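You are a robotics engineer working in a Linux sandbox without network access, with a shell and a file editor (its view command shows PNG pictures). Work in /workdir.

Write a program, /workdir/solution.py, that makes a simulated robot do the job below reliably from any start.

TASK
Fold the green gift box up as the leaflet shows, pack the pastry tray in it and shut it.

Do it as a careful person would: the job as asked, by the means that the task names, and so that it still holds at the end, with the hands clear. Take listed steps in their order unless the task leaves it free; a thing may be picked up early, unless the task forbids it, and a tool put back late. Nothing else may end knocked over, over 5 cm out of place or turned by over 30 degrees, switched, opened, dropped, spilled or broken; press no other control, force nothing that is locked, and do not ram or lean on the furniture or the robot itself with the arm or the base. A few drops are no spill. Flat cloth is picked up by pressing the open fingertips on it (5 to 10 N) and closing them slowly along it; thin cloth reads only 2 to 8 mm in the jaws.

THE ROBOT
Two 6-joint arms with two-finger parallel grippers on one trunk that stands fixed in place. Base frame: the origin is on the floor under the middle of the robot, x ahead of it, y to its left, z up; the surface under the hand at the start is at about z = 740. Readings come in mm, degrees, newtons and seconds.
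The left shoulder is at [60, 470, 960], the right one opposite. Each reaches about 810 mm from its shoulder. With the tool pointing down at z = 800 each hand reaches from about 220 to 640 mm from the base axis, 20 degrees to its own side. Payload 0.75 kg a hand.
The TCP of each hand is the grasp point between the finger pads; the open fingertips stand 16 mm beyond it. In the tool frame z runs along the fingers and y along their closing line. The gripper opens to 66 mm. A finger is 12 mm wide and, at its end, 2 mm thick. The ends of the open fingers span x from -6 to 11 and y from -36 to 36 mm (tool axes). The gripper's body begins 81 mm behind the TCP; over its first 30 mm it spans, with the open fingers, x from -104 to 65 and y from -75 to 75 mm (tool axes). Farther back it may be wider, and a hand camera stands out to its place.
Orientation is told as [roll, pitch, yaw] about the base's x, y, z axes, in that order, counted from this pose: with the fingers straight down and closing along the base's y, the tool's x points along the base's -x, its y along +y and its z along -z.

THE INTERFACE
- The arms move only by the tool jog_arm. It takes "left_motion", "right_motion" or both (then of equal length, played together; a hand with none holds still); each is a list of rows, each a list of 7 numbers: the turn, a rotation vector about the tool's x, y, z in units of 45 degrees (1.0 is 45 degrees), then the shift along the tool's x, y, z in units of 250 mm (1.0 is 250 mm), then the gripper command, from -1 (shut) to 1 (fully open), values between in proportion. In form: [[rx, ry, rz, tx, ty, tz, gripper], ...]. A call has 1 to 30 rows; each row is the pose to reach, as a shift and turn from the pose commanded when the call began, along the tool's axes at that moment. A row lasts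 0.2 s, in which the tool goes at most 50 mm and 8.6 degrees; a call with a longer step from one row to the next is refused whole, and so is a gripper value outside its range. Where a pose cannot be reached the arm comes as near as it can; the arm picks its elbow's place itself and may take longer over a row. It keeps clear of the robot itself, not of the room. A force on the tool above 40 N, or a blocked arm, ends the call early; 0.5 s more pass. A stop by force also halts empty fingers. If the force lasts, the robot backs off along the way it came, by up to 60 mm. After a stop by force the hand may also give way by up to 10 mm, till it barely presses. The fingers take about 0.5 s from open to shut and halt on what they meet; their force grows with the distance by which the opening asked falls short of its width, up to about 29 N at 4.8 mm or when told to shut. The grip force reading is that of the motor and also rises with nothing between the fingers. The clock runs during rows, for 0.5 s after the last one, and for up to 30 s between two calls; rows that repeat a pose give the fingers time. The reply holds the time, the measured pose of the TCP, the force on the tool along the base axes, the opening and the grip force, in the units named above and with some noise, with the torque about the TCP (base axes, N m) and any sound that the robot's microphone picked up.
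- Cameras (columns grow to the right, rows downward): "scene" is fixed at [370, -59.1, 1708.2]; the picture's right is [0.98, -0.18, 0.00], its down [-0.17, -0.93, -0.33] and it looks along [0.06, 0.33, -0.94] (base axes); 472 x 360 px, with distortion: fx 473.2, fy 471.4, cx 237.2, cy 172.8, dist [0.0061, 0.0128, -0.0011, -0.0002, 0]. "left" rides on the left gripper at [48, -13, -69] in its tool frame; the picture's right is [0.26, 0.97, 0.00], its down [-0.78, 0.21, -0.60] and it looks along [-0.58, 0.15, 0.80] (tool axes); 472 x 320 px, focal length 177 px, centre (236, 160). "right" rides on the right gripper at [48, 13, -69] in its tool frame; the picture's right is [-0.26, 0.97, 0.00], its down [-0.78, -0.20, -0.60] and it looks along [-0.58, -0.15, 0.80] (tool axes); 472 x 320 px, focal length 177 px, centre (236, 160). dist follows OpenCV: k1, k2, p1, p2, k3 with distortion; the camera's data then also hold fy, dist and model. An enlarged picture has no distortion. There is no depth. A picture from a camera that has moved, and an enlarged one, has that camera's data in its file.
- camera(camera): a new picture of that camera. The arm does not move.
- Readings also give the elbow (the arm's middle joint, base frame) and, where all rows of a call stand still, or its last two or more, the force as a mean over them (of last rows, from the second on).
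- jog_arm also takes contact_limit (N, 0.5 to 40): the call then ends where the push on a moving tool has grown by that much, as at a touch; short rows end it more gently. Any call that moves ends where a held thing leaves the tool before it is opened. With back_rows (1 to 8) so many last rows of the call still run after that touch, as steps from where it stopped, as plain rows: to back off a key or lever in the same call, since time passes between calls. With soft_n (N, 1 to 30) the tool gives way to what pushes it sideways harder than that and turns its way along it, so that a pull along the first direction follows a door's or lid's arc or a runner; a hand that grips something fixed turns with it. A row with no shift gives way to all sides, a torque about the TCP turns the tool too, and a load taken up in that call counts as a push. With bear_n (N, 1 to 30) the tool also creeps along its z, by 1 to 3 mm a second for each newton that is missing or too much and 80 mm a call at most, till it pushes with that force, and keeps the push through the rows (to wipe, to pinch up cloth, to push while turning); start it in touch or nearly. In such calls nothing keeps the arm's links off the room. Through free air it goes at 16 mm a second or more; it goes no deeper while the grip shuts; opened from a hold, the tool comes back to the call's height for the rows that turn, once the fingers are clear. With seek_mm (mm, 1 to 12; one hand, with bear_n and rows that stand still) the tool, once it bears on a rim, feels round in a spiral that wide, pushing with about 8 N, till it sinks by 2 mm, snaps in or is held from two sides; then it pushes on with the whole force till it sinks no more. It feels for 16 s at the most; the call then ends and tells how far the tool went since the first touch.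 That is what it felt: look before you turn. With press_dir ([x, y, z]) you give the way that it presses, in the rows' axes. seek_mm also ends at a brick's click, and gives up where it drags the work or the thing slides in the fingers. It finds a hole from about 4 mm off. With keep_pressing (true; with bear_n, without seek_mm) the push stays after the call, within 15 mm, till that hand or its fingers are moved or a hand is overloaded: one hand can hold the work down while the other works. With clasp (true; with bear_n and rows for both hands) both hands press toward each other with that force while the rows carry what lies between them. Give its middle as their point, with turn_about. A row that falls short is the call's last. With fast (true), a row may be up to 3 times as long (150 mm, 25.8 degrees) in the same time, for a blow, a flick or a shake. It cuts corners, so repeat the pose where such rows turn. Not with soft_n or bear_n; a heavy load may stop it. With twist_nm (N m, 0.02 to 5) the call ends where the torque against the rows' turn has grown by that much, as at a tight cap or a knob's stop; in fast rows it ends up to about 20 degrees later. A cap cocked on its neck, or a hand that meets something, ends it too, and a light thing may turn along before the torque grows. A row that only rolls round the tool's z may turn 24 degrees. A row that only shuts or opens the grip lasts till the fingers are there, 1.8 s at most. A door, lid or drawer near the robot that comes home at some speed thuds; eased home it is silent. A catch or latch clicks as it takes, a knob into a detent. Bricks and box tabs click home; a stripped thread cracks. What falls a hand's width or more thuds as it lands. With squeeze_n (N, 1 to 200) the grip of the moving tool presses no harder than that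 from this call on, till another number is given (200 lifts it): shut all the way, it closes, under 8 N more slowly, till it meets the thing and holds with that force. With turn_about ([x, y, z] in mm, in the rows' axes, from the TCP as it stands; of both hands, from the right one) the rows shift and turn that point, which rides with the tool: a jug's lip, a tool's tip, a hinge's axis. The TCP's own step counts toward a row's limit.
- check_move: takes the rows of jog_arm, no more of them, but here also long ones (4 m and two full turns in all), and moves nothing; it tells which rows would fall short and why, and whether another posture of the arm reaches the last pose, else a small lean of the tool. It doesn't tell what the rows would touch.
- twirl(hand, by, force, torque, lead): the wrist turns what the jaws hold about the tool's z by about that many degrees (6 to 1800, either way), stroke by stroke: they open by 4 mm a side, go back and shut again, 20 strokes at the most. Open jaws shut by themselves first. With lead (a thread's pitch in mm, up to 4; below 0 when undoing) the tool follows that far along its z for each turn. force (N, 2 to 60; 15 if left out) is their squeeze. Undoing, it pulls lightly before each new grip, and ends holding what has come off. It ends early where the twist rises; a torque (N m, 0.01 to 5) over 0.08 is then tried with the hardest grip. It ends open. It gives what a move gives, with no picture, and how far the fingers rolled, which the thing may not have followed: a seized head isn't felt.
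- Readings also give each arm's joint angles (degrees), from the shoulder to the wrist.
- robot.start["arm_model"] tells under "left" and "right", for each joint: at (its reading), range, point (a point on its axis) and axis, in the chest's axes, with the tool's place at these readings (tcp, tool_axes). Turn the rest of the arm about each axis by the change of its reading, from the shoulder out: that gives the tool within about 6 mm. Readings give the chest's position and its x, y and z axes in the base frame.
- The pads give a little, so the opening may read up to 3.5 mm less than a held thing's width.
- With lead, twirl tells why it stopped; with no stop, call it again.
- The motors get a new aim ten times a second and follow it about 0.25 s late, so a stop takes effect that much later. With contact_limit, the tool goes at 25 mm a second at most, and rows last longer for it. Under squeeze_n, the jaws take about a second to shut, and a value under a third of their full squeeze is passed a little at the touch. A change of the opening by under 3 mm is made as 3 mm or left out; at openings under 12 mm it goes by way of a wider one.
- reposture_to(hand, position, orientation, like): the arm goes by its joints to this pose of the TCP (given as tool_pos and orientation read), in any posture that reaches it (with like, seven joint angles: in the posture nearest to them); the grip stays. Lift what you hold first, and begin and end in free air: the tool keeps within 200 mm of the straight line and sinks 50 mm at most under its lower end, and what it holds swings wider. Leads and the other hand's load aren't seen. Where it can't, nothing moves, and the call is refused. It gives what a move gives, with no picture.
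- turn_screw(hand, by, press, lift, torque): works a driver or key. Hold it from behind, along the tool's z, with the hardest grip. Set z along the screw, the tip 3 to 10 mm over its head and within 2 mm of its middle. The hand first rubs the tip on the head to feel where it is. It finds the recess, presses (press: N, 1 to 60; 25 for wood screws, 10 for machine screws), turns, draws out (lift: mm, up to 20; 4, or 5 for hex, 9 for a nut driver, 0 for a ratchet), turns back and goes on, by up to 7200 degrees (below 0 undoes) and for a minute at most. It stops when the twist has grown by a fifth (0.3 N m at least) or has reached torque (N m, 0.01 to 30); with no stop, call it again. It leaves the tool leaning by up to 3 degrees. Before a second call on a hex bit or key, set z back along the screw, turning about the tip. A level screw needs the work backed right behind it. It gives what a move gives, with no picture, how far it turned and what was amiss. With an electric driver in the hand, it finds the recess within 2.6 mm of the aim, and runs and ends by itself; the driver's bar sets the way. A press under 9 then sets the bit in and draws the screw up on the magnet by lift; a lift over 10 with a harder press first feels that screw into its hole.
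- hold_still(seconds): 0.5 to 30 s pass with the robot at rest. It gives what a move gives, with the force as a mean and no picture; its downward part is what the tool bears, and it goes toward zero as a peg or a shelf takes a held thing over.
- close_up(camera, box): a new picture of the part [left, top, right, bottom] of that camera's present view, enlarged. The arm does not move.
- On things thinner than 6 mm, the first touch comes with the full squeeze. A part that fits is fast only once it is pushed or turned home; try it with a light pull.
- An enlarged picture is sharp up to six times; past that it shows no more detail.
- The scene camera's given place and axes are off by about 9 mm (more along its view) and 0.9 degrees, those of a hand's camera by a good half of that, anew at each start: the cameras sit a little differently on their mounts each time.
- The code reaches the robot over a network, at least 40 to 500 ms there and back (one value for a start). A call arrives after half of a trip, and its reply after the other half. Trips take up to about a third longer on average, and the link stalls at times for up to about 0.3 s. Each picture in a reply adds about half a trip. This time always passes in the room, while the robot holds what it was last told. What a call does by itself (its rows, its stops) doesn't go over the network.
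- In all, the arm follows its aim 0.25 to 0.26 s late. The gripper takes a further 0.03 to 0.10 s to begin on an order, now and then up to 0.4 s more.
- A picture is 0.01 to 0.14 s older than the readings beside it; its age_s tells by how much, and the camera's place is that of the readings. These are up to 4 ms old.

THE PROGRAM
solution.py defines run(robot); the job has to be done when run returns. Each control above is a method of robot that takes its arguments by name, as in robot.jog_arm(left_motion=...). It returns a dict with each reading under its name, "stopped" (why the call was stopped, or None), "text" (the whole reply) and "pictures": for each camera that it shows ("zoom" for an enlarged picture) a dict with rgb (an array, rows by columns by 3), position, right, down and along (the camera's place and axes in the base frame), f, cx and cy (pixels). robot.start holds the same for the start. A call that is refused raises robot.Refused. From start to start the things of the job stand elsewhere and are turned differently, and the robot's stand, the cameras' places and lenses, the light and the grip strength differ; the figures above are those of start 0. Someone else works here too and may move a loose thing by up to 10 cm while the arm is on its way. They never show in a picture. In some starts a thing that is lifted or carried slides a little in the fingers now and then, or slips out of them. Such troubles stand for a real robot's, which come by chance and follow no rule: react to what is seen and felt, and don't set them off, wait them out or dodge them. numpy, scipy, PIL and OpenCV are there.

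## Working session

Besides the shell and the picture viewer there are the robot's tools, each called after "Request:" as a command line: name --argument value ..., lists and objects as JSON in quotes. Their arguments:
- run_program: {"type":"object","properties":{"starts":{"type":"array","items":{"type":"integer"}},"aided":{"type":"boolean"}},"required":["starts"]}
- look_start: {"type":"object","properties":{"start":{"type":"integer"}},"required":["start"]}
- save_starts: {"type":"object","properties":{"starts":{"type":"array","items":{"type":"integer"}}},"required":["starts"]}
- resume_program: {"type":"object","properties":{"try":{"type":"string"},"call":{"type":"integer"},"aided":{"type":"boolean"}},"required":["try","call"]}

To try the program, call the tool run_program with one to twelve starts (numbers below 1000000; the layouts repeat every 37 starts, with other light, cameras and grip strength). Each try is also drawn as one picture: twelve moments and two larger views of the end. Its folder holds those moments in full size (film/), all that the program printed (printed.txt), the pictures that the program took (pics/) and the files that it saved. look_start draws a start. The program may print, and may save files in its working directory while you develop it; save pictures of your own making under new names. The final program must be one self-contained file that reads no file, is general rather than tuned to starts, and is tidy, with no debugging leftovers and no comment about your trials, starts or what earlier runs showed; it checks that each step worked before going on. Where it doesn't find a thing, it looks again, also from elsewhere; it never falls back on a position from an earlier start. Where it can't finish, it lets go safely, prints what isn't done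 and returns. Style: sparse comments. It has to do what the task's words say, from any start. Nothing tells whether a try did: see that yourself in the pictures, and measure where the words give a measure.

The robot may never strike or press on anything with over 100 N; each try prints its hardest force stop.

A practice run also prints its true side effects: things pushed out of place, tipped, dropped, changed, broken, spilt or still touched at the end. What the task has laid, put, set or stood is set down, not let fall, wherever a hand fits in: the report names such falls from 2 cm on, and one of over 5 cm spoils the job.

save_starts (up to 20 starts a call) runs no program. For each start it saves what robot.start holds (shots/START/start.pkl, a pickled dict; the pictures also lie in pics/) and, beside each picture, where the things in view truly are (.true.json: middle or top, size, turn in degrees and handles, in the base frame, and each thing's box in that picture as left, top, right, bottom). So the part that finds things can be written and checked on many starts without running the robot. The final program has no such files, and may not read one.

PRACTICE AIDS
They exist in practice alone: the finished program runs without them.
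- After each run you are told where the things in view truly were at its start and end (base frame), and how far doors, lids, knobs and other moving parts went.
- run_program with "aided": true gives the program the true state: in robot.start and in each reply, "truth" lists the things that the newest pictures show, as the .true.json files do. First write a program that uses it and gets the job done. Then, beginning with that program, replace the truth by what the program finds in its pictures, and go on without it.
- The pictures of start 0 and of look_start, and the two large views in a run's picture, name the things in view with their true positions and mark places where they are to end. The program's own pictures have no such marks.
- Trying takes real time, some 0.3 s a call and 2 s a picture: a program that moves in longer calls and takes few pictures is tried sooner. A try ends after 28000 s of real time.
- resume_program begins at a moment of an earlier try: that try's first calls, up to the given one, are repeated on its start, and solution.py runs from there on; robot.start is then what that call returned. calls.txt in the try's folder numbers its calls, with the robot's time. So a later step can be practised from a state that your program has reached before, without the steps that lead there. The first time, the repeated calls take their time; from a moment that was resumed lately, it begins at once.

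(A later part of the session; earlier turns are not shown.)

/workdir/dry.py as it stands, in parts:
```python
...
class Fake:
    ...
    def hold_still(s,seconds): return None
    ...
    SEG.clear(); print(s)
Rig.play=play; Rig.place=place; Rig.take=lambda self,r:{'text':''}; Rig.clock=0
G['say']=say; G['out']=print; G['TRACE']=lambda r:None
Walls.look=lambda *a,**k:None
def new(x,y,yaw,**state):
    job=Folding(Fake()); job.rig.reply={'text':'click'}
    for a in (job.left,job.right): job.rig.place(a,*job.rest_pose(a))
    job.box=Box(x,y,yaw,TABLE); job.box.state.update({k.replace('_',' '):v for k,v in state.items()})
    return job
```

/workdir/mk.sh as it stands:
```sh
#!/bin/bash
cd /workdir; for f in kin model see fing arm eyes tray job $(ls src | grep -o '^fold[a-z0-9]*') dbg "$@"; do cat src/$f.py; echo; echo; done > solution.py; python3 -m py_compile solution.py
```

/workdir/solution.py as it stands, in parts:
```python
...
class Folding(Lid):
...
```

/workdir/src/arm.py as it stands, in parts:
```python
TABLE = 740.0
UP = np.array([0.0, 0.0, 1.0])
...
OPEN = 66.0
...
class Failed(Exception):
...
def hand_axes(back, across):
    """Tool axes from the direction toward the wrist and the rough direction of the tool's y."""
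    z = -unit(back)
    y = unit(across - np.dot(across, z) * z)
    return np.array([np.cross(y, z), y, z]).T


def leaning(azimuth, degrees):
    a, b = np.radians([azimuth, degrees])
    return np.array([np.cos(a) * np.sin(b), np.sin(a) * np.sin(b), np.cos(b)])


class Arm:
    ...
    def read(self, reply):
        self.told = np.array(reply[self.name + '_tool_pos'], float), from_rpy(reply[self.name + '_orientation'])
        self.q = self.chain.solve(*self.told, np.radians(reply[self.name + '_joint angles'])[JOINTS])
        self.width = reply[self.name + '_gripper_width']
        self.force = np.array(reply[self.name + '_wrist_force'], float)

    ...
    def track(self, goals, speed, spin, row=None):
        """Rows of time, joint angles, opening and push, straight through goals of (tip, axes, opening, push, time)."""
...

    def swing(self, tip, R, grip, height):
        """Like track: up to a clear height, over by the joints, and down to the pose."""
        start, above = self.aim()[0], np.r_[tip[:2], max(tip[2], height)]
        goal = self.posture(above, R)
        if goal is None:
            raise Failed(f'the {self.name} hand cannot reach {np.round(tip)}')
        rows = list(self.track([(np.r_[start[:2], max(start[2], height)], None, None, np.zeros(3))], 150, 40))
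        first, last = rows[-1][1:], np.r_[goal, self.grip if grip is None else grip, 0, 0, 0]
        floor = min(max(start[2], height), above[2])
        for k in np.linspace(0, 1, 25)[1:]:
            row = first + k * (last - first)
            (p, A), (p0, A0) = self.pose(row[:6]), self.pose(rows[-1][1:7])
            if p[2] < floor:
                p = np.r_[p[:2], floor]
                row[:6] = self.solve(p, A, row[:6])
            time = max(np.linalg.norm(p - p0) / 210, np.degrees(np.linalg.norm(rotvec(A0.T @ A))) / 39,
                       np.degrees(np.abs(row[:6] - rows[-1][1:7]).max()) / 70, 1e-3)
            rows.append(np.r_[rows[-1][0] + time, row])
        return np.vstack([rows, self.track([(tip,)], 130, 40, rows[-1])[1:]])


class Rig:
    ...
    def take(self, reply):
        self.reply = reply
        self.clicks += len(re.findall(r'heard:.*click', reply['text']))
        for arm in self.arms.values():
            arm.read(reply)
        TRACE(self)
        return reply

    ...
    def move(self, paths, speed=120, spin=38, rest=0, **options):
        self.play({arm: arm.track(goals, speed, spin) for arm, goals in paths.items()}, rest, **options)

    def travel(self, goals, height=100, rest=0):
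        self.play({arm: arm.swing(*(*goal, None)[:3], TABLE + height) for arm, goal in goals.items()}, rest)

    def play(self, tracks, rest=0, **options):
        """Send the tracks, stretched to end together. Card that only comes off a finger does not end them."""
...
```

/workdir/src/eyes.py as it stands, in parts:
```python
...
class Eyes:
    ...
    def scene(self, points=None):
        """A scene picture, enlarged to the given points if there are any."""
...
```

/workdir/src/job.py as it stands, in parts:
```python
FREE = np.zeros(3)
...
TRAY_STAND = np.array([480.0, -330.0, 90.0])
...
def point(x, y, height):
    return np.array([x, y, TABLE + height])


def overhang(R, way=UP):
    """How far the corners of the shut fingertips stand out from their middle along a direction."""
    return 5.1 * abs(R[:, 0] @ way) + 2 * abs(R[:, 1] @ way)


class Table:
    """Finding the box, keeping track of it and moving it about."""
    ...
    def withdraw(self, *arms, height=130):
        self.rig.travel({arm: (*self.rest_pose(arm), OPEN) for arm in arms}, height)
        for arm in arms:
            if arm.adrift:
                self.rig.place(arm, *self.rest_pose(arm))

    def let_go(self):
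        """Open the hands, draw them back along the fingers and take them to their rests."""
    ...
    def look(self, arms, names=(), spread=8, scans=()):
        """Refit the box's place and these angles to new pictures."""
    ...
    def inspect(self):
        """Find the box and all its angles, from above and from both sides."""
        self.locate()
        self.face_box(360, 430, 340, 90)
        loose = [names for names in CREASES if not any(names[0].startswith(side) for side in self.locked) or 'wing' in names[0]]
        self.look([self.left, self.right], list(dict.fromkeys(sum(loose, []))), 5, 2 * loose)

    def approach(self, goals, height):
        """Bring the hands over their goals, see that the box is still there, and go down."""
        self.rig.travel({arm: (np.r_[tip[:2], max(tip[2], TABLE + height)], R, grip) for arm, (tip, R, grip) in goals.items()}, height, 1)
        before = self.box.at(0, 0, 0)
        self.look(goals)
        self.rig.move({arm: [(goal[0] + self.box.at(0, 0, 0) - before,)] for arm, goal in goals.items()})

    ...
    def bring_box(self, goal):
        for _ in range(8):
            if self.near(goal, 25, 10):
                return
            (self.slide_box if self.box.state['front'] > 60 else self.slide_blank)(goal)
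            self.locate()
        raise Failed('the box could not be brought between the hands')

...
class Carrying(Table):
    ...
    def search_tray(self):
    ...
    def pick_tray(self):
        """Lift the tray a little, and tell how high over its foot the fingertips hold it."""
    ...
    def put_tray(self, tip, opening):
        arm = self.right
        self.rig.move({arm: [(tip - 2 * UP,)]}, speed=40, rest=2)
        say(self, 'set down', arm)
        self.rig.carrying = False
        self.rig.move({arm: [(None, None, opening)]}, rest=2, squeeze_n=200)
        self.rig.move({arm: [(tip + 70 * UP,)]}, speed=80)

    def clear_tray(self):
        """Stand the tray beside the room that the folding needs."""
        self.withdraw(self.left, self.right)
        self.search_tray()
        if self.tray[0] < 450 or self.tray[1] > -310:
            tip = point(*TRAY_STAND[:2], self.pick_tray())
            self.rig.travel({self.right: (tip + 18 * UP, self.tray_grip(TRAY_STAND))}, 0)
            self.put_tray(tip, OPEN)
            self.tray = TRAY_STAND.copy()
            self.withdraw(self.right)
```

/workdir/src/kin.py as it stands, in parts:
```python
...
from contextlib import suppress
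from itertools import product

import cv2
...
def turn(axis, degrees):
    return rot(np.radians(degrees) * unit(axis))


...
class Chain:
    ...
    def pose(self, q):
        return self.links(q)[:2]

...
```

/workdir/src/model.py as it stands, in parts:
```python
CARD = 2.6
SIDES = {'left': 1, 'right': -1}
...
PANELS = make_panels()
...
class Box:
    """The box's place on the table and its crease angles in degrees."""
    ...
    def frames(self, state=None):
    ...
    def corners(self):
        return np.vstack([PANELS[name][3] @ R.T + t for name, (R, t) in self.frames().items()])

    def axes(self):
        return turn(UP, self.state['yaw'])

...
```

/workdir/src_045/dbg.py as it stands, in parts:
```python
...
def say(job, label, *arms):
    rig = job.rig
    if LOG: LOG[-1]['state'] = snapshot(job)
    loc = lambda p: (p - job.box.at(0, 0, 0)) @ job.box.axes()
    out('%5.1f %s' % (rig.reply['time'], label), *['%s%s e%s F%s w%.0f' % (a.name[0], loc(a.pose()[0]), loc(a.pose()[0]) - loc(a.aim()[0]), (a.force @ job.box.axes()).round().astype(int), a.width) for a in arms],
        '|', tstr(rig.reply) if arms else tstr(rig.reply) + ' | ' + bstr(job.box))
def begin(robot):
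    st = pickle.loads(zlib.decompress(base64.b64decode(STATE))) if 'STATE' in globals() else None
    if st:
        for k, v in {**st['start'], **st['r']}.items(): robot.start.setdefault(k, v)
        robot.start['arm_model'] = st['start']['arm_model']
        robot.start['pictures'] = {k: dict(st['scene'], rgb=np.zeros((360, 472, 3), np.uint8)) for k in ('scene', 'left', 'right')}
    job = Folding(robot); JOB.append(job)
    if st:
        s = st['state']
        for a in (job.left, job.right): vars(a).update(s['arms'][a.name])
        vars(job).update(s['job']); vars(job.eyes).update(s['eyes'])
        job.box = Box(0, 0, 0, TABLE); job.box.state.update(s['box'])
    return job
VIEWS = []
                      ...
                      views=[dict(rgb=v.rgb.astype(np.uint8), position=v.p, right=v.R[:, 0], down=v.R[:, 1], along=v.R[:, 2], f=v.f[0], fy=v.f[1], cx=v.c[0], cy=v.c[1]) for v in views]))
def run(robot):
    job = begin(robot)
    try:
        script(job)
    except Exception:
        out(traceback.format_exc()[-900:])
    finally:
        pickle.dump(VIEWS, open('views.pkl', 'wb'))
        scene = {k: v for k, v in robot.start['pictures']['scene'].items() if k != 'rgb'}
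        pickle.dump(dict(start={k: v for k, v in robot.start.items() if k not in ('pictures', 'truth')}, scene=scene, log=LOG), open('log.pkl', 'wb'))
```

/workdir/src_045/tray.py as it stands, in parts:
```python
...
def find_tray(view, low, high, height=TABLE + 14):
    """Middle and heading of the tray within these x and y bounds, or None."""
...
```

```bash
cd /workdir && python3 - <<'E'
s=open('/workdir/src/job.py').read()
a=s.index("    def clear_tray(self):")
s=s[:a]+'''    def clear_tray(self):
        """Stand the tray beside the room that the folding needs."""
        arm = self.right
        self.withdraw(self.left, arm)
        self.search_tray()
        if self.tray[0] > 450 and self.tray[1] < -310:
            return
        tip = point(*TRAY_STAND[:2], self.pick_tray())
        spin = (TRAY_STAND[2] - self.tray[2] + 90) % 180 - 90
        tracks = []
        for angle in spin, spin - np.copysign(180, spin):
            goals = [(arm.aim()[0] * (1 - k) + k * (tip + 18 * UP), turn(UP, k * angle) @ arm.aim()[1]) for k in (0.5, 1)]
            tracks.append(arm.track(goals, 120, 35))
        self.rig.play({arm: max(tracks, key=arm.leeway)})
        self.put_tray(tip, OPEN)
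        self.tray = TRAY_STAND.copy()
        self.withdraw(arm)
'''
open('/workdir/src/job.py','w').write(s)
s=open('/workdir/src/arm.py').read()
s=s.replace('''    def swing(self''','''    def leeway(self, track):
        """How far a track keeps from the ends of the wrist's joints and from a straight wrist."""
        q = track[:, 4:7]
        return min((q - self.chain.range[3:, 0]).min(), (self.chain.range[3:, 1] - q).min(), 3 * (q[:, 1].min() - 0.15))

    def swing(self''')
open('/workdir/src/arm.py','w').write(s)
E
cat > src/fold1.py <<'E'
WALL, LID, TUCK = 55.0, 99.7, 48.7
LID_NEAR = [378, 0, 180]


class Crease:
    """A crease: a point on it, the way in which its panel lies when flat and the way in which it folds."""

    def __init__(self, origin, out, up):
        self.origin, self.out, self.up = origin, out, up

    def along(self, angle):
        return np.cos(np.radians(angle)) * self.out + np.sin(np.radians(angle)) * self.up

    def at(self, radius, angle, under=0.0):
        return self.origin + radius * self.along(angle) - under * self.along(angle + 90)

    def angle_of(self, place, under=0.0):
        out, up = np.array([self.out, self.up]) @ (place - self.origin)
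        return (np.degrees(np.arctan2(up, out) + under / np.hypot(out, up)) + 90) % 360 - 90

    def hand(self, lean):
        """Tool axes that lean outward and close across a level crease."""
        return hand_axes(self.along(90 - lean), self.along(-lean) * np.sign(self.out[1]))

    def finger(self, place, lean, width=OPEN):
        """The goal that brings the inner edge of the outer fingertip to the place."""
        return place - width / 2 * self.along(-lean), self.hand(lean), width


class Walls(Carrying):
    """Raising the front and back walls. Card springs back, so each is folded far past its place."""

    def crease(self, name, across=0):
        """The crease of that panel, this far along it from the box's middle line."""
        parent, at, axis, _ = PANELS[name]
        R, t = self.box.frames()[parent]
        return Crease(t + R @ (at + across * np.abs(axis)), R @ np.cross(UP, axis), R[:, 2])

    def demand(self, name, least):
        if self.box.state[name] < least:
            raise Failed(f'the {name} panel stands at only {self.box.state[name]:.0f} degrees')

    def hold(self, holder, spot, R, worker, goal, height):
        """Press the holder's fingertips on a spot of the box while the worker takes its place."""
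        self.approach({holder: (self.box.at(*spot) + 15 * UP, R, 0), worker: goal}, height)
        self.rig.move({holder: [(self.box.at(*spot) + overhang(R) * UP,), (None, None, None, -14 * UP)]}, speed=40)
        say(self, 'holding', holder)
        if abs(holder.pose()[0][2] - holder.aim()[0][2]) > 7:
            raise Failed('the holding hand is not on the box')

    def unhold(self, holder, aside=0):
        tip, R = holder.aim()
        tip = tip - 70 * R[:, 2]
        self.rig.move({holder: [(None, None, None, FREE), (tip,), (tip + aside * holder.side * Y,)]})

    def pry(self, worker, crease, length, angle=40, heft=3):
        """Slide a finger along the table against the flat panel's edge, lift the edge by friction and let go."""
        edge = lambda a, gap=0: crease.finger(crease.at(length + gap, a, 0.9), 10)
        force = lambda a, lift: -(8 + min(self.retries, 3)) * crease.along(a) + lift * crease.along(a + 90)
        self.rig.move({worker: [edge(8, 8)]})
        self.rig.move({worker: [edge(0, 6), (None, None, None, -10 * UP), (*edge(0), force(0, -3), 0.8)]}, speed=30)
        say(self, 'bearing', worker)
        length -= 1 + 1.3 * np.clip((worker.aim()[0] - worker.pose()[0]) @ crease.out, -3, 6)
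        self.rig.move({worker: [(*edge(0), force(0, -3), 0.3), (*edge(0), force(0, 0), 0.3), (*edge(3), force(3, heft / 3), 0.6)]
                       + [(*edge(a), force(a, heft)) for a in np.linspace(10, angle, 4)]}, speed=80, rest=1)
        say(self, 'pried', worker)
        self.rig.move({worker: [(*edge(angle - 10, 18), FREE)]})

    def overbend(self, arm, goal, angle_of, target):
        """Fold on till the hand's place tells the target angle, and wait there for the crease to set."""
        aim = target
        for _ in range(4):
            self.rig.move({arm: [goal(aim)]}, speed=30, rest=3)
            short = target - angle_of()
            if short < 1.5:
                break
            aim += min(short, 6)
        self.rig.take(self.robot.hold_still(seconds=4))
        say(self, 'held %.0f %.0f' % (aim, angle_of()), arm)

    def raise_front(self):
        worker, holder = self.right, self.left
        self.bring_box([self.middle, 0, 90])
        crease = self.crease('front', -28)
        self.hold(holder, (16, -28, CARD), crease.hand(-33), worker, crease.finger(crease.at(75, 0) + 25 * UP, 10), 90)
        crease = self.crease('front', -28)
        if self.box.state['front'] < 7:
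            self.pry(worker, crease, WALL)
            self.box.state['front'] = 12
        self.rig.move({worker: [(crease.at(75, 25), crease.hand(40), 0)]}, rest=1)
        self.look([worker, holder], ['front'])
        self.demand('front', 6)
        crease = self.crease('front', -28)
        goal = lambda a: (crease.at(np.interp(a, [20, 70], [52, 44]), a, 3.3), None, None,
                          np.interp(a, [0, 20, 130, 150], [1, 3, 5, 10]) * crease.along(a + 90))
        self.rig.move({worker: [(crease.at(64, 0) + UP, crease.hand(40)), (crease.at(52, 0),)]}, speed=40)
        self.rig.move({worker: [goal(a) for a in np.linspace(8, 135, 9)]}, speed=60)
        self.overbend(worker, goal, lambda: crease.angle_of(worker.pose()[0], 3.3), 153)
        self.rig.move({worker: [goal(130), goal(110), (goal(85)[0], None, None, FREE), (crease.at(110, 45),)]}, speed=80, rest=1)
        self.box.state.update({'front': 89, 'left front ear': -20, 'right front ear': -20})
        self.look([worker, holder], ['front', 'left front ear', 'right front ear'], 10)
        self.demand('front', 82)
        self.unhold(holder)

    def raise_back(self):
        worker, holder = self.left, self.right
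        self.bring_box([self.middle, 0, 90])
        state = self.box.state
        if state['back'] < 8 and state['lid'] < 8:
            self.lift_tuck()
            self.curl_lid()
        else:
            back, lid = self.crease('back'), state['back'] + state['lid']
            tip = back.at(WALL, state['back']) + 170 * back.along(lid)
            self.hold(holder, (-11, 0, CARD), back.hand(-22), worker, (tip, back.hand(min(90 - lid, 55)), OPEN), 200)
        self.look([worker, holder], ['back', 'lid', 'tuck'])
        self.demand('back', 8)
        self.fold_back()

    def lift_tuck(self):
        worker, holder = self.left, self.right
        crease = self.crease('tuck')
        if self.box.state['tuck'] < 7:
            self.hold(holder, (150, 0, CARD), hand_axes(leaning(-112, 40), Y), worker, crease.finger(crease.at(60, 0) + 25 * UP, 10), 75)
            self.pry(worker, self.crease('tuck'), TUCK)
            self.box.state['tuck'] = 12
            self.rig.move({worker: [crease.finger(crease.at(70, 25), 50, 40)]}, rest=1)
            self.unhold(holder)
        self.hold(holder, (-11, 0, CARD), crease.hand(-22), worker, crease.finger(crease.at(70, 25), 50, 40), 50)
        self.look([worker], ['tuck'])
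        self.demand('tuck', 6)

    def curl_lid(self):
        """Pinch the tuck and swing it up, so that the lid stays clear of the table."""
        worker = self.left
        back, tuck = self.crease('back'), self.crease('tuck')
        on_tuck = lambda wall, lid, flap, depth: back.at(WALL, wall) + LID * back.along(lid) + (TUCK - depth) * back.along(flap)
        self.rig.move({worker: [tuck.finger(tuck.at(TUCK + 9, 0) + UP, 50, 40), tuck.finger(tuck.at(TUCK - 6, 0) + UP / 2, 50, 40)]}, speed=40)
        self.rig.move({worker: [back.finger(on_tuck(*pose) - 2 * UP, 50, 40) for pose in [(0, 0, 14, 8), (4, 10, 26, 14), (9, 24, 40, 22)]]
                       + [(on_tuck(9, 24, 40, 22), None, 0)]}, speed=60, rest=2)
        say(self, 'tuck pinched', worker)
        goal = lambda wall, lid, flap: (on_tuck(wall, lid, flap, 22), back.hand(90 - flap))
        self.rig.move({worker: [goal(22, 42, 48), goal(40, 66, 62), goal(60, 90, 75)]}, speed=100, rest=6)
        self.rig.move({worker: [goal(42, 66, 60), goal(22, 38, 42), (None, None, OPEN)]}, speed=100, rest=2)
        self.box.state.update({'back': 22, 'lid': 14, 'tuck': 6})

    def fold_back(self):
        """Pinch the lid and push it along, which folds the back wall over and bends the lid back."""
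        worker, holder = self.left, self.right
        back = self.crease('back')
        on_lid = lambda wall, lid, depth: back.at(WALL, wall) + depth * back.along(lid)
        wall0, lid0 = min(self.box.state['back'], 89), self.box.state['back'] + self.box.state['lid']
        self.rig.move({worker: [(on_lid(wall0, lid0, 84), back.hand(90 - lid0)), (None, None, None, None, 0.4), (None, None, 0)]}, speed=80, rest=2)
        say(self, 'pinched', worker)

        def goal(wall):
            lid = np.interp(wall, [wall0, 90, 155], [lid0, 55, 71])
            return on_lid(wall, lid, 84), back.hand(90 - lid), 0, -np.interp(wall, [23, 70, 130, 150], [1, 5, 5, 10]) * back.along(lid)

        self.rig.move({worker: [goal(a) for a in np.linspace(wall0, 135, 9)[1:]]}, speed=50)
        self.overbend(worker, goal, lambda: back.angle_of(worker.pose()[0] + 84 * worker.pose()[1][:, 2]), 157)
        self.rig.move({worker: [goal(130), goal(110), (on_lid(96, 78, 84), back.hand(12), 0, FREE)]}, speed=60, rest=3)
        self.rig.move({worker: [(on_lid(90, 60, 84), back.hand(30)), (None, None, 40), (on_lid(90, 60, 175),)]}, speed=90, rest=1)
        self.box.state.update({'back': 88, 'lid': -32, 'left back ear': -26, 'right back ear': -26})
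        self.look([worker, holder], ['back', 'lid', 'tuck', 'left back ear', 'right back ear'], 10)
        self.demand('back', 79)
        self.unhold(holder)
        self.withdraw(worker, holder, height=200)
E
cat > src/fold2.py <<'E'
class Sides(Walls):
    """Folding in the ears and rolling the side walls over them, with the lid toward the robot."""

    def crew(self, side):
        """The hand that works on this side of the box, and the one that holds the box."""
        return (self.right, self.left) if side == 'left' else (self.left, self.right)

    def outward(self, side):
        return SIDES[side] * self.box.axes()[:, 1]

    def ear_goal(self, side, wall, angle):
        crease = self.crease(f'{side} {wall} ear', 68.5 if wall == 'back' else -68.5)
        out, forth = (0.45, 0.22) if wall == 'front' else (0.58, 0.45)
        back = UP + np.interp(angle, [20, 110], [1, out]) * self.outward(side) + np.interp(angle, [70, 130], [0, forth]) * crease.up
        R, push = hand_axes(back, Y), crease.along(angle + 90)
        tip = crease.at(38, angle, CARD / 2 + overhang(R, push))
        return point(*tip[:2], np.interp(angle, [60, 150], [18, 10])), R, 0, 1.3 * push * (angle > -10)

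    def fold_ears(self, side):
        worker, holder = self.crew(side)
        self.bring_box(LID_NEAR)
        walls = [wall for wall in ('front', 'back') if self.box.state[f'{side} {wall} ear'] < 65]
        for wall in walls:
            name = f'{side} {wall} ear'
            start = lambda: self.ear_goal(side, wall, min(self.box.state[name], 0) - 20)[:2]
            behind = lambda: start()[0] - 28 * self.crease(name).up
            outside = behind() + 45 * self.outward(side) + 15 * UP, start()[1], 0
            if wall == walls[0]:
                self.hold(holder, (-12, -40 * SIDES[side], CARD), self.crease(side + ' outer').hand(-20), worker, outside, 85)
            self.rig.move({worker: [outside, (behind(),), start()]}, speed=90)
            self.rig.move({worker: [self.ear_goal(side, wall, a) for a in (0, 20, 40, 60, 80, 100, 120, 135, 148)]}, speed=60, rest=15)
            say(self, 'swept', worker)
            tip, R = self.ear_goal(side, wall, 60)[:2]
            self.rig.move({worker: [self.ear_goal(side, wall, a) for a in (130, 110, 90)]
                           + [(tip, R, 0, FREE), (tip + 45 * self.outward(side) + 20 * UP,)]}, speed=80)
            self.box.state[name] = 85
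        ears = [side + ' front ear', side + ' back ear']
        self.look([worker, holder], ['front', 'back', 'lid'] + ears, scans=[[ear] for ear in ears])
        for ear in ears:
            self.demand(ear, 65)
        if walls:
            self.unhold(holder)

    def square_walls(self, side):
        """Bear on both ears and draw them together, which sets the front and back walls upright."""
        worker = self.crew(side)[0]
        u = self.box.axes()[:, 0]
        R = hand_axes(UP + self.outward(side), u * SIDES[side])
        tip, outside = self.box.at(0, 70 * SIDES[side], 51), self.box.at(0, 130 * SIDES[side], 75)
        self.rig.move({worker: [(outside, R, OPEN), (tip + 20 * UP,)]})
        self.rig.move({worker: [(tip,), (None, None, None, -6 * UP), (None, None, 38, None, 1.2)]}, speed=50, rest=5)
        say(self, 'squared', worker)
        self.rig.move({worker: [(tip + 20 * UP, None, None, FREE), (outside,)]})

    def roll_side(self, side):
        worker, holder = self.crew(side)
        self.bring_box(LID_NEAR)
        outer = self.crease(side + ' outer', -18)
        ready = outer.finger(outer.at(125, 0) + 40 * UP, 10)
        self.hold(holder, (-12, -28 * SIDES[side], CARD), outer.hand(-20), worker, ready, 85)
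        if self.box.state[side + ' outer'] < 10:
            if min(self.box.state['front'], self.box.state['back']) < 86:
                self.square_walls(side)
                self.rig.move({worker: [ready]})
            if self.box.state[side + ' top'] < 4:
                top = self.crease(side + ' top', -18)
                top.origin += 3.4 * top.out
                self.pry(worker, top, 56.1, 55, 1)
                self.box.state[side + ' top'] = 8
        outer = self.crease(side + ' outer')
        self.rig.move({worker: [(outer.at(135, 0) + 25 * UP, outer.hand(50), 0)]}, rest=1)
        self.look([worker], ['front', 'back', side + ' top'], 5)
        self.demand(side + ' top', 3.5)
        clicks = self.rig.clicks
        self.roll_over(side)
        self.seat_tab(side)
        for _ in range(2):
            if self.rig.clicks == clicks:
                self.press_rim(side)
        self.withdraw(worker, holder)
        self.look([], ['front', 'back', 'lid', side + ' outer'], scans=[[side + ' outer', side + ' top']])
        self.demand(side + ' outer', 82)
        if self.rig.clicks == clicks and self.retries < 2:
            raise Failed(f'the {side} wall did not click home')
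        self.locked.append(side)

    def roll_over(self, side):
        """Scoop the side panels up, fold them between the fingers and pinch the tabs over the base."""
        worker, holder = self.crew(side)
        outer = self.crease(side + ' outer')

        def goal(wall, fold, radius, lean=None, width=None):
            inner = outer.at(55.1, wall) + 6.8 * outer.along(wall + fold / 2) + radius * outer.along(wall + fold)
            inner -= CARD / 2 * outer.along(wall + fold + 90)
            if lean is None:
                gap = outer.at(55.1 - radius, wall, CARD / 2) - inner
                lean, width = -np.degrees(np.arctan2(gap @ UP, gap @ outer.out)), np.linalg.norm(gap)
            tip = inner + (width / 2 + 2 * (fold < 80)) * outer.along(-lean)
            return tip, outer.hand(lean), width, -np.interp(fold, [90, 130], [0, 4]) * UP

        self.rig.move({worker: [(outer.at(124, 0) + UP,), (outer.at(107, 0) + UP / 2,)]}, speed=40)
        stages = [(0, 18, 45, 50, 0), (12, 25, 38, 50, 0), (30, 35, 33, 52, 25), (50, 50, 34, 55, 48), (65, 70, 35, 55, 58),
                  (80, 90, 35, 52, 58), (90, 110, 37), (90, 130, 42), (90, 148, 47)]
        self.rig.move({worker: [goal(*stage) for stage in stages]}, speed=50)
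        say(self, 'rolled', worker)
        self.unhold(holder, 30)
        self.rig.move({worker: [goal(90, 160, 47), (outer.at(11, 90, -3.4), outer.hand(-4), 0, -6 * UP)]}, speed=30, rest=4)
        say(self, 'pinched', worker)
        if worker.width > 13:
            self.rig.move({worker: [(None, None, None, -18 * UP)]}, rest=5)
            say(self, 'pinched down', worker)

    def seat_tab(self, side):
        """Stroke the pinched wall down with a light grip, so that its tabs stay at their slots."""
        worker, holder = self.crew(side)
        outer = self.crease(side + ' outer')
        self.rig.move({worker: [(worker.pose()[0], outer.hand(-7), None, -6 * UP)]}, rest=2, squeeze_n=7)
        self.rig.move({worker: [(None, None, None, -22 * UP)]}, rest=2)
        say(self, 'borne', worker)
        tip = worker.pose()[0]
        self.rig.move({worker: [(tip, None, None, -6 * UP), (None, None, OPEN, FREE)]}, rest=2, squeeze_n=200)
        tip = tip + 12 * outer.out
        self.rig.move({worker: [(tip + 10 * UP, outer.hand(0)), (point(*tip[:2], 82),)]}, speed=80, rest=1)
        self.box.state.update({side + ' outer': 90, side + ' top': 90, side + ' front ear': 90, side + ' back ear': 90})
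        self.look([worker, holder], ['front', 'back', 'lid', side + ' outer'])
        self.demand(side + ' outer', 80)

    def press_rim(self, side):
        worker, rim = self.crew(side)[0], self.box.at(0, 84.5 * SIDES[side], 57)
        self.rig.move({worker: [(rim + 12 * UP, None, 0)]}, rest=1)
        self.rig.move({worker: [(rim,), (None, None, None, -18 * UP)]}, speed=40, rest=1)
        say(self, 'pressed', worker)
        self.rig.move({worker: [(None, None, None, FREE), (rim + 30 * UP,)]})
E
cat > src/fold3.py <<'E'
class Packing(Sides):
    """Putting the tray in, folding the lid's flaps and shutting it."""

    def tray_is_in(self, view):
        middle = self.box.at(0, 0, CARD + 14)
        place = find_tray(view, middle[:2] - 25, middle[:2] + 25, middle[2])
        if place is None:
            return False
        u, v, _ = (point(*place[:2], 0) - middle) @ self.box.axes()
        return -14 < u < 21 and abs(v) < 10 and abs(np.cos(np.radians(place[2] - self.box.state['yaw']))) < 0.15

    def pack_tray(self):
        arm = self.right
        if self.retries:
            self.withdraw(self.left, arm)
            if self.tray_is_in(self.eyes.scene(self.box.corners())):
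                return
            self.search_tray()
        self.bring_box(LID_NEAR)
        height = self.pick_tray()
        u, v, _ = self.box.axes().T
        tip, R = self.box.at(3, 0, height + CARD), hand_axes(UP, u * np.sign(u @ arm.aim()[1][:, 1]))
        self.rig.move({arm: [(tip + 195 * v + 18 * UP, R), (tip + 180 * v + 70 * UP,), (tip + 70 * UP,)]}, rest=2)
        self.look([arm], ['lid'])
        held = arm.pose()[0]
        place = find_tray(self.eyes.hand(arm), held[:2] - 25, held[:2] + 25, held[2] - height + 14)
        if arm.width < 47:
            raise Failed('the tray has left the fingers')
        slid = 0 if place is None else (place[:2] - held[:2]) @ v[:2]
        say(self, 'over box %.1f' % slid, arm)
        tip = self.box.at(3, -slid, height + CARD)
        self.rig.move({arm: [(tip + 62 * UP, hand_axes(UP, self.box.axes()[:, 0] * (u @ R[:, 1]))), (tip + 15 * UP,)]}, speed=60)
        self.put_tray(tip, 63)
        self.withdraw(arm)
        self.look([], ['lid', 'tuck'])
        if not self.tray_is_in(self.eyes.scene(self.box.corners())):
            raise Failed('the tray does not lie in the box')

    def oblique(self, along, across, side, lean):
        """Tool axes for a hand that comes along a panel and leans to this side of the box."""
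        R = hand_axes(along + lean * self.outward(side), across)
        return R if R[:, 0] @ self.outward(side) > 0 else R * [-1, -1, 1]

    def wing_goal(self, side, angle):
        crease = self.crease(side + ' wing', 165)
        R = hand_axes(UP + self.outward(side) + np.interp(angle, [0, 130], [0.3, -0.15]) * self.box.axes()[:, 0], Y)
        push = crease.along(angle + 90)
        return crease.at(36, angle, CARD / 2 + overhang(R, push)), R, 0, 1.5 * push * (angle > 0)

    def fold_wing(self, side):
        """One hand pinches the lid, the other sweeps the wing."""
        worker, holder = self.crew(side)
        name, other = side + ' wing', 'left' if side == 'right' else 'right'
        self.bring_box(LID_NEAR)

        def grip(angle, out=0):
            lid = self.crease('lid', -25 * SIDES[side])
            R = self.oblique(lid.along(angle), lid.along(angle + 90), other, 0.4)
            return lid.at(86, angle) - out * R[:, 2], R

        self.approach({holder: (*grip(self.box.state['lid'], 85), 50)}, 200)
        rest = self.box.state['lid']
        self.rig.move({holder: [grip(rest), (None, None, None, None, 0.4), (None, None, 0), (None, None, None, None, 0.4),
                                grip((rest - 15) / 2), grip(-15)]}, speed=70)
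        self.box.state['lid'] = -15
        tip, R = self.wing_goal(side, -25)[:2]
        self.rig.travel({worker: (tip + 45 * self.outward(side) + 15 * UP, R, 0)}, 130, 1)
        self.look([worker], ['lid'], 4)
        self.rig.move({worker: [self.wing_goal(side, a) for a in (-25, 0, 20, 40, 60, 80, 100, 120, 135)]}, speed=60)
        crease = self.crease(name, 165)
        self.overbend(worker, lambda a: self.wing_goal(side, a), lambda: crease.angle_of(worker.pose()[0], 5), 149)
        tip, R = self.wing_goal(side, 60)[:2]
        self.rig.move({worker: [self.wing_goal(side, a) for a in (130, 110, 90)]
                       + [(tip, R, 0, FREE), (tip + 45 * self.outward(side) + 20 * UP,)]}, speed=80)
        self.rig.move({holder: [grip(-27), (None, None, 50), grip(-27, 85)]}, speed=80)
        self.box.state.update({name: 92, 'lid': -30})
        self.withdraw(worker, holder, height=200)
        self.look([], ['lid', 'tuck'], scans=[[name]])
        self.demand(name, 75)

    def hold_rim(self, goal):
        self.hold(self.left, (0, -86, 57), self.crease('right outer').hand(38), self.right, goal, 200)

    def fold_tuck(self):
        worker, holder = self.right, self.left
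        self.bring_box(LID_NEAR)

        def goal(angle, tuck, out=0):
            lid = self.crease('lid', -20)
            R = self.oblique(lid.along(angle + tuck), lid.along(angle + tuck + 90), 'left', np.interp(tuck, [0, 80], [0.45, 0.9]))
            return lid.at(LID, angle) + 25 * lid.along(angle + tuck) - out * R[:, 2], R

        lid, tuck = self.box.state['lid'], self.box.state['tuck']
        self.hold_rim((*goal(lid, tuck, 55), 40))
        self.rig.move({worker: [goal(lid, tuck), (None, None, None, None, 0.4), (None, None, 0), (None, None, None, None, 0.4)]
                       + [goal(*pose) for pose in np.linspace((lid, tuck), (-32, 115), 7)]}, speed=60, rest=20)
        say(self, 'tuck bent', worker, holder)
        self.rig.move({worker: [goal(-30, 90), goal(-28, 70), (None, None, 40), goal(-28, 70, 60)]}, speed=80, rest=1)
        self.box.state.update({'lid': -30, 'tuck': 65})
        self.look([worker, holder], ['lid', 'tuck'], 10)
        self.demand('tuck', 50)
        self.unhold(holder)

    def shut_lid(self):
        """Bring the lid over with one finger while the other keeps the tuck bent till it is inside the front wall."""
        worker, holder = self.right, self.left
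        self.bring_box(LID_NEAR)

        def goal(angle, depth, lean=0, width=OPEN, tuck=None):
            lid, push = self.crease('lid'), 0
            rear = lid.at(LID - depth, angle, CARD / 2)
            if tuck:
                front = lid.at(LID, angle) + depth * lid.along(angle + tuck) - CARD / 2 * lid.along(angle + tuck + 90)
                lean, width, push = angle - 90 + tuck / 2, np.linalg.norm(front - rear), np.interp(tuck, [65, 110], [0, 3.5])
            R = self.oblique(lid.along(lean), lid.along(lean + 90), 'left', np.interp(lean, [-25, 25], [0.45, 0.85]))
            return rear + width / 2 * lid.along(lean + 90) + 2.6 * lid.along(lean), R, width, -push * lid.along(lean)

        rest = min(self.box.state['lid'], 25)
        tip, R = goal(rest - 6, 20, -15)[:2]
        self.hold_rim((tip - 85 * R[:, 2], R, OPEN))
        opening = [goal(a, 20, np.interp(a, [-30, 10], [-15, -25])) for a in np.linspace(rest - 6, 28, 5)]
        self.rig.move({worker: opening + [goal(a, depth, tuck=tuck) for a, depth, tuck in [
            (32, 30, 65), (36, 32, 90), (42, 33, 114), (52, 33, 114)]]}, speed=50)
        say(self, 'half shut', worker)
        self.rig.move({worker: [goal(60, 32, tuck=114), goal(68, 29, tuck=110)]}, speed=40)
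        say(self, 'tuck in', worker)
        self.rig.move({worker: [goal(70, 27, 0, 45), goal(80, 22, 0, 50), goal(90, 18, 0, 50), (None, None, None, -8 * UP)]}, speed=40, rest=20)
        say(self, 'pressed', worker, holder)
        self.rig.move({worker: [(None, None, None, FREE), (worker.aim()[0] + 60 * UP,)]}, speed=40)
        self.unhold(holder)
        self.withdraw(worker, holder)
        self.box.state.update({'lid': 88, 'tuck': 90})
        self.inspect()
        self.demand('lid', 85)
        self.withdraw(worker, holder)
E
cat > src/fold9.py <<'E'
def persist(job, step, tries=5):
    """Run a step till its checks pass; after a failure let go and look at everything anew."""
    for job.retries in range(tries):
        try:
            if job.retries:
                job.let_go()
                job.inspect()
            step()
            return True
        except (Failed, job.robot.Refused) as trouble:
            print('Trying again:', trouble)
            out('  ** FAILED', str(trouble)[:150])
    return False


def steps_of(job):
    steps = [('find the box', job.look_round), ('clear the tray away', job.clear_tray), ('lay the blank out', job.lay_out),
             ('raise the front wall', job.raise_front), ('raise the back wall', job.raise_back)]
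    steps += [(f'fold the {side} ears', partial(job.fold_ears, side)) for side in ('right', 'left')]
    steps += [(f'lock the {side} wall', partial(job.roll_side, side)) for side in SIDES]
    steps += [('pack the tray', job.pack_tray)]
    steps += [(f'fold the {side} wing', partial(job.fold_wing, side)) for side in SIDES]
    return steps + [('fold the tuck', job.fold_tuck), ('shut the lid', job.shut_lid)]
E
python3 - <<'E'
s=open('/workdir/src/kin.py').read()
s=s.replace("from itertools import product\n","from functools import partial\nfrom itertools import product\n")
open('/workdir/src/kin.py','w').write(s)
s=open('/workdir/src/dbg.py').read()
s=s.replace("Folding(robot)","Packing(robot)").replace("job.box = Box(0, 0, 0, TABLE); job.box.state.update(s['box'])","job.box = Box(0, 0, 0); job.box.state.update({k: v for k, v in s['box'].items() if k in job.box.state})")
s=s.replace("def run(robot):","""def chain(job, first=0, last=99):
    for k, (name, step) in enumerate(steps_of(job)):
        if first <= k <= last:
            out('## %d %s  t=%.0f' % (k, name, job.rig.reply['time']))
            if not persist(job, step):
                out('GAVE UP'); job.let_go(); return
    out('DONE')
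def run(robot):""")
open('/workdir/src/dbg.py','w').write(s)
s=open('/workdir/dry.py').read()
s=s.replace("Walls.look=lambda *a,**k:None","Table.look=lambda *a,**k:None; Table.locate=lambda *a:None; Packing.tray_is_in=lambda *a:True").replace("Folding(Fake())","Packing(Fake())").replace("Box(x,y,yaw,TABLE)","Box(x,y,yaw)").replace("    return job","    job.middle=x; job.far=x+208\n    return job")
s=s.replace("Rig.play=play;","def click(self): self._c=getattr(self,'_c',0)+1; return self._c\nRig.clicks=property(click,lambda s,v:None)\nRig.play=play;")
open('/workdir/dry.py','w').write(s)
E
cat > d5.py <<'E'
from dry import *
job=new(float(sys.argv[1]),float(sys.argv[2]),float(sys.argv[3]))
for k,(name,step) in enumerate(steps_of(job)):
    if k<3 or k==9: continue
    print('##',name)
    if k==7: job.box.state['back']=82
    if k==8: job.box.state['back']=88
    step()
E
python3 d5.py 360 0 90 2>&1 | cut -c1-150
```

```text
## raise the front wall
  5.9 holding | l q4 31 reach 473 lim 25(j1) low 45 | r q4 47 reach 479 lim 32(j1) low 101 | hands 42 rail/rail
  9.2 bearing | r q4 46 reach 486 lim 27(j1) low 75 | hands 25 rail/rail
 11.7 pried | r q4 46 reach 497 lim 27(j1) low 75 | hands 20 rail/rail
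 19.9 held 153 153 | r q4 31 reach 497 lim 28(j1) low 28 | hands 21 rail/rail
## raise the back wall
 29.6 holding | l q4 31 reach 471 lim 25(j1) low 45 | r q4 21 reach 553 lim 10(j1) low 25 | hands 21 rail/rail
 32.9 bearing | l q4 32 reach 366 lim 43(j1) low 75 | hands 14 rail/rail
 35.2 pried | l q4 32 reach 374 lim 43(j1) low 75 | hands 8 rail/rail
 44.2 holding | l q4 33 reach 374 lim 43(j1) low 51 | r q4 18 reach 553 lim 10(j1) low 25 | hands 8 rail/rail
 48.4 tuck pinched | l q4 48 reach 315 lim 37(j1) low 22 | hands 161 f+/rail
 57.3 pinched | l q4 41 reach 474 lim 44(j1) low 68 | hands 77 f-/rail
 62.6 held 157 157 | l q4 38 reach 485 lim 37(j1) low 68 | hands 4 f-/rail
## fold the right ears
 82.6 turned | l q4 41 reach 488 lim 37(j1) low 163 | r q4 36 reach 565 lim 15(j1) low 61 | hands 4 f-/rail
 93.0 holding | l q4 47 reach 458 lim 27(j1) low 48 | r q4 39 reach 578 lim 15(j1) low 63 | hands 163 side/rail
100.2 swept | l q4 21 reach 475 lim 23(j1) low 33 | hands 27 rail/rail
110.5 swept | l q4 21 reach 486 lim 23(j1) low 33 | hands 27 rail/rail
## fold the left ears
119.3 holding | l q4 31 reach 490 lim 23(j1) low 42 | r q4 39 reach 486 lim 26(j1) low 48 | hands 30 rail/rail
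126.4 swept | r q4 21 reach 475 lim 23(j1) low 33 | hands 27 rail/rail
136.8 swept | r q4 21 reach 486 lim 23(j1) low 33 | hands 27 rail/rail
## lock the left wall
145.7 holding | l q4 39 reach 499 lim 24(j1) low 63 | r q4 32 reach 486 lim 23(j1) low 42 | hands 30 rail/rail
152.8 squared | r q4 26 reach 422 lim 37(j1) low 61 | hands 70 rail/f-
160.6 bearing | r q4 26 reach 426 lim 35(j1) low 61 | hands 72 rail/f+
163.2 pried | r q4 39 reach 443 lim 35(j1) low 75 | hands 89 rail/rail
172.4 rolled | r q4 31 reach 464 lim 31(j1) low 7 | hands 20 rail/rail
176.5 pinched | l q4 40 reach 495 lim 24(j1) low 63 | r q4 40 reach 511 lim 24(j1) low 78 | hands 20 rail/rail
180.0 borne | r q4 62 reach 520 lim 22(j1) low 84 | hands 65 rail/wrist
## lock the right wall
192.9 holding | l q4 44 reach 467 lim 38(j1) low 116 | r q4 40 reach 520 lim 22(j1) low 63 | hands 65 rail/wrist
196.2 bearing | l q4 39 reach 426 lim 35(j1) low 75 | hands 104 rail/rail
198.9 pried | l q4 39 reach 443 lim 35(j1) low 75 | hands 89 rail/rail
208.1 rolled | l q4 31 reach 464 lim 31(j1) low 7 | hands 20 rail/rail
212.2 pinched | l q4 40 reach 511 lim 24(j1) low 78 | r q4 40 reach 495 lim 24(j1) low 63 | hands 20 rail/rail
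215.7 borne | l q4 62 reach 520 lim 22(j1) low 84 | hands 65 wrist/rail
## fold the left wing
238.1 held 149 148 | l q4 28 reach 520 lim 22(j1) low 84 | r q4 20 reach 467 lim 37(j2) low 117 | hands 52 cam/rail
## fold the right wing
261.0 held 149 148 | l q4 20 reach 422 lim 37(j2) low 117 | r q4 28 reach 422 lim 46(j1) low 130 | hands 52 rail/cam
## fold the tuck
275.5 holding | l q4 32 reach 432 lim 39(j1) low 89 | r q4 28 reach 422 lim 51(j4) low 157 | hands 52 rail/cam
284.9 tuck bent | r q4 31 reach 525 lim 15(j1) low 77 | hands 66 rail/cam
## shut the lid
296.0 holding | l q4 33 reach 432 lim 39(j1) low 89 | r q4 33 reach 525 lim 15(j1) low 77 | hands 66 rail/cam
301.6 half shut | r q4 25 reach 510 lim 28(j1) low 107 | hands 81 rail/rail
302.7 tuck in | r q4 56 reach 542 lim 17(j1) low 77 | hands 76 f+/f-
309.3 pressed | r q4 40 reach 542 lim 17(j1) low 77 | hands 71 rail/cam
```

```bash
cd /workdir
cat > src/e.py <<'E'
def script(job):
    chain(job)
E
./mk.sh e
cat > sm <<'E'
#!/usr/bin/env python3
import sys,glob,re
for d in sorted(glob.glob('/workdir/runs/*'))[-int(sys.argv[1]):]:
    try: L=open(d+'/log.txt').read().split('\n')
    except Exception: print(d,'no log'); continue
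    s=d.split('/')[-1]+':'; step=''
    for l in L:
        if l.startswith('##'): step=l.split()[1]
        elif '** FAILED' in l: s+=' [%s %s]'%(step,l.split('FAILED')[1].strip()[:60])
        elif l.startswith(('GAVE','DONE')): s+=' '+l
        elif 'Error' in l: s+=' ERR '+l[:100]
    print(s)
E
chmod +x sm
```

```text
(no output)
```

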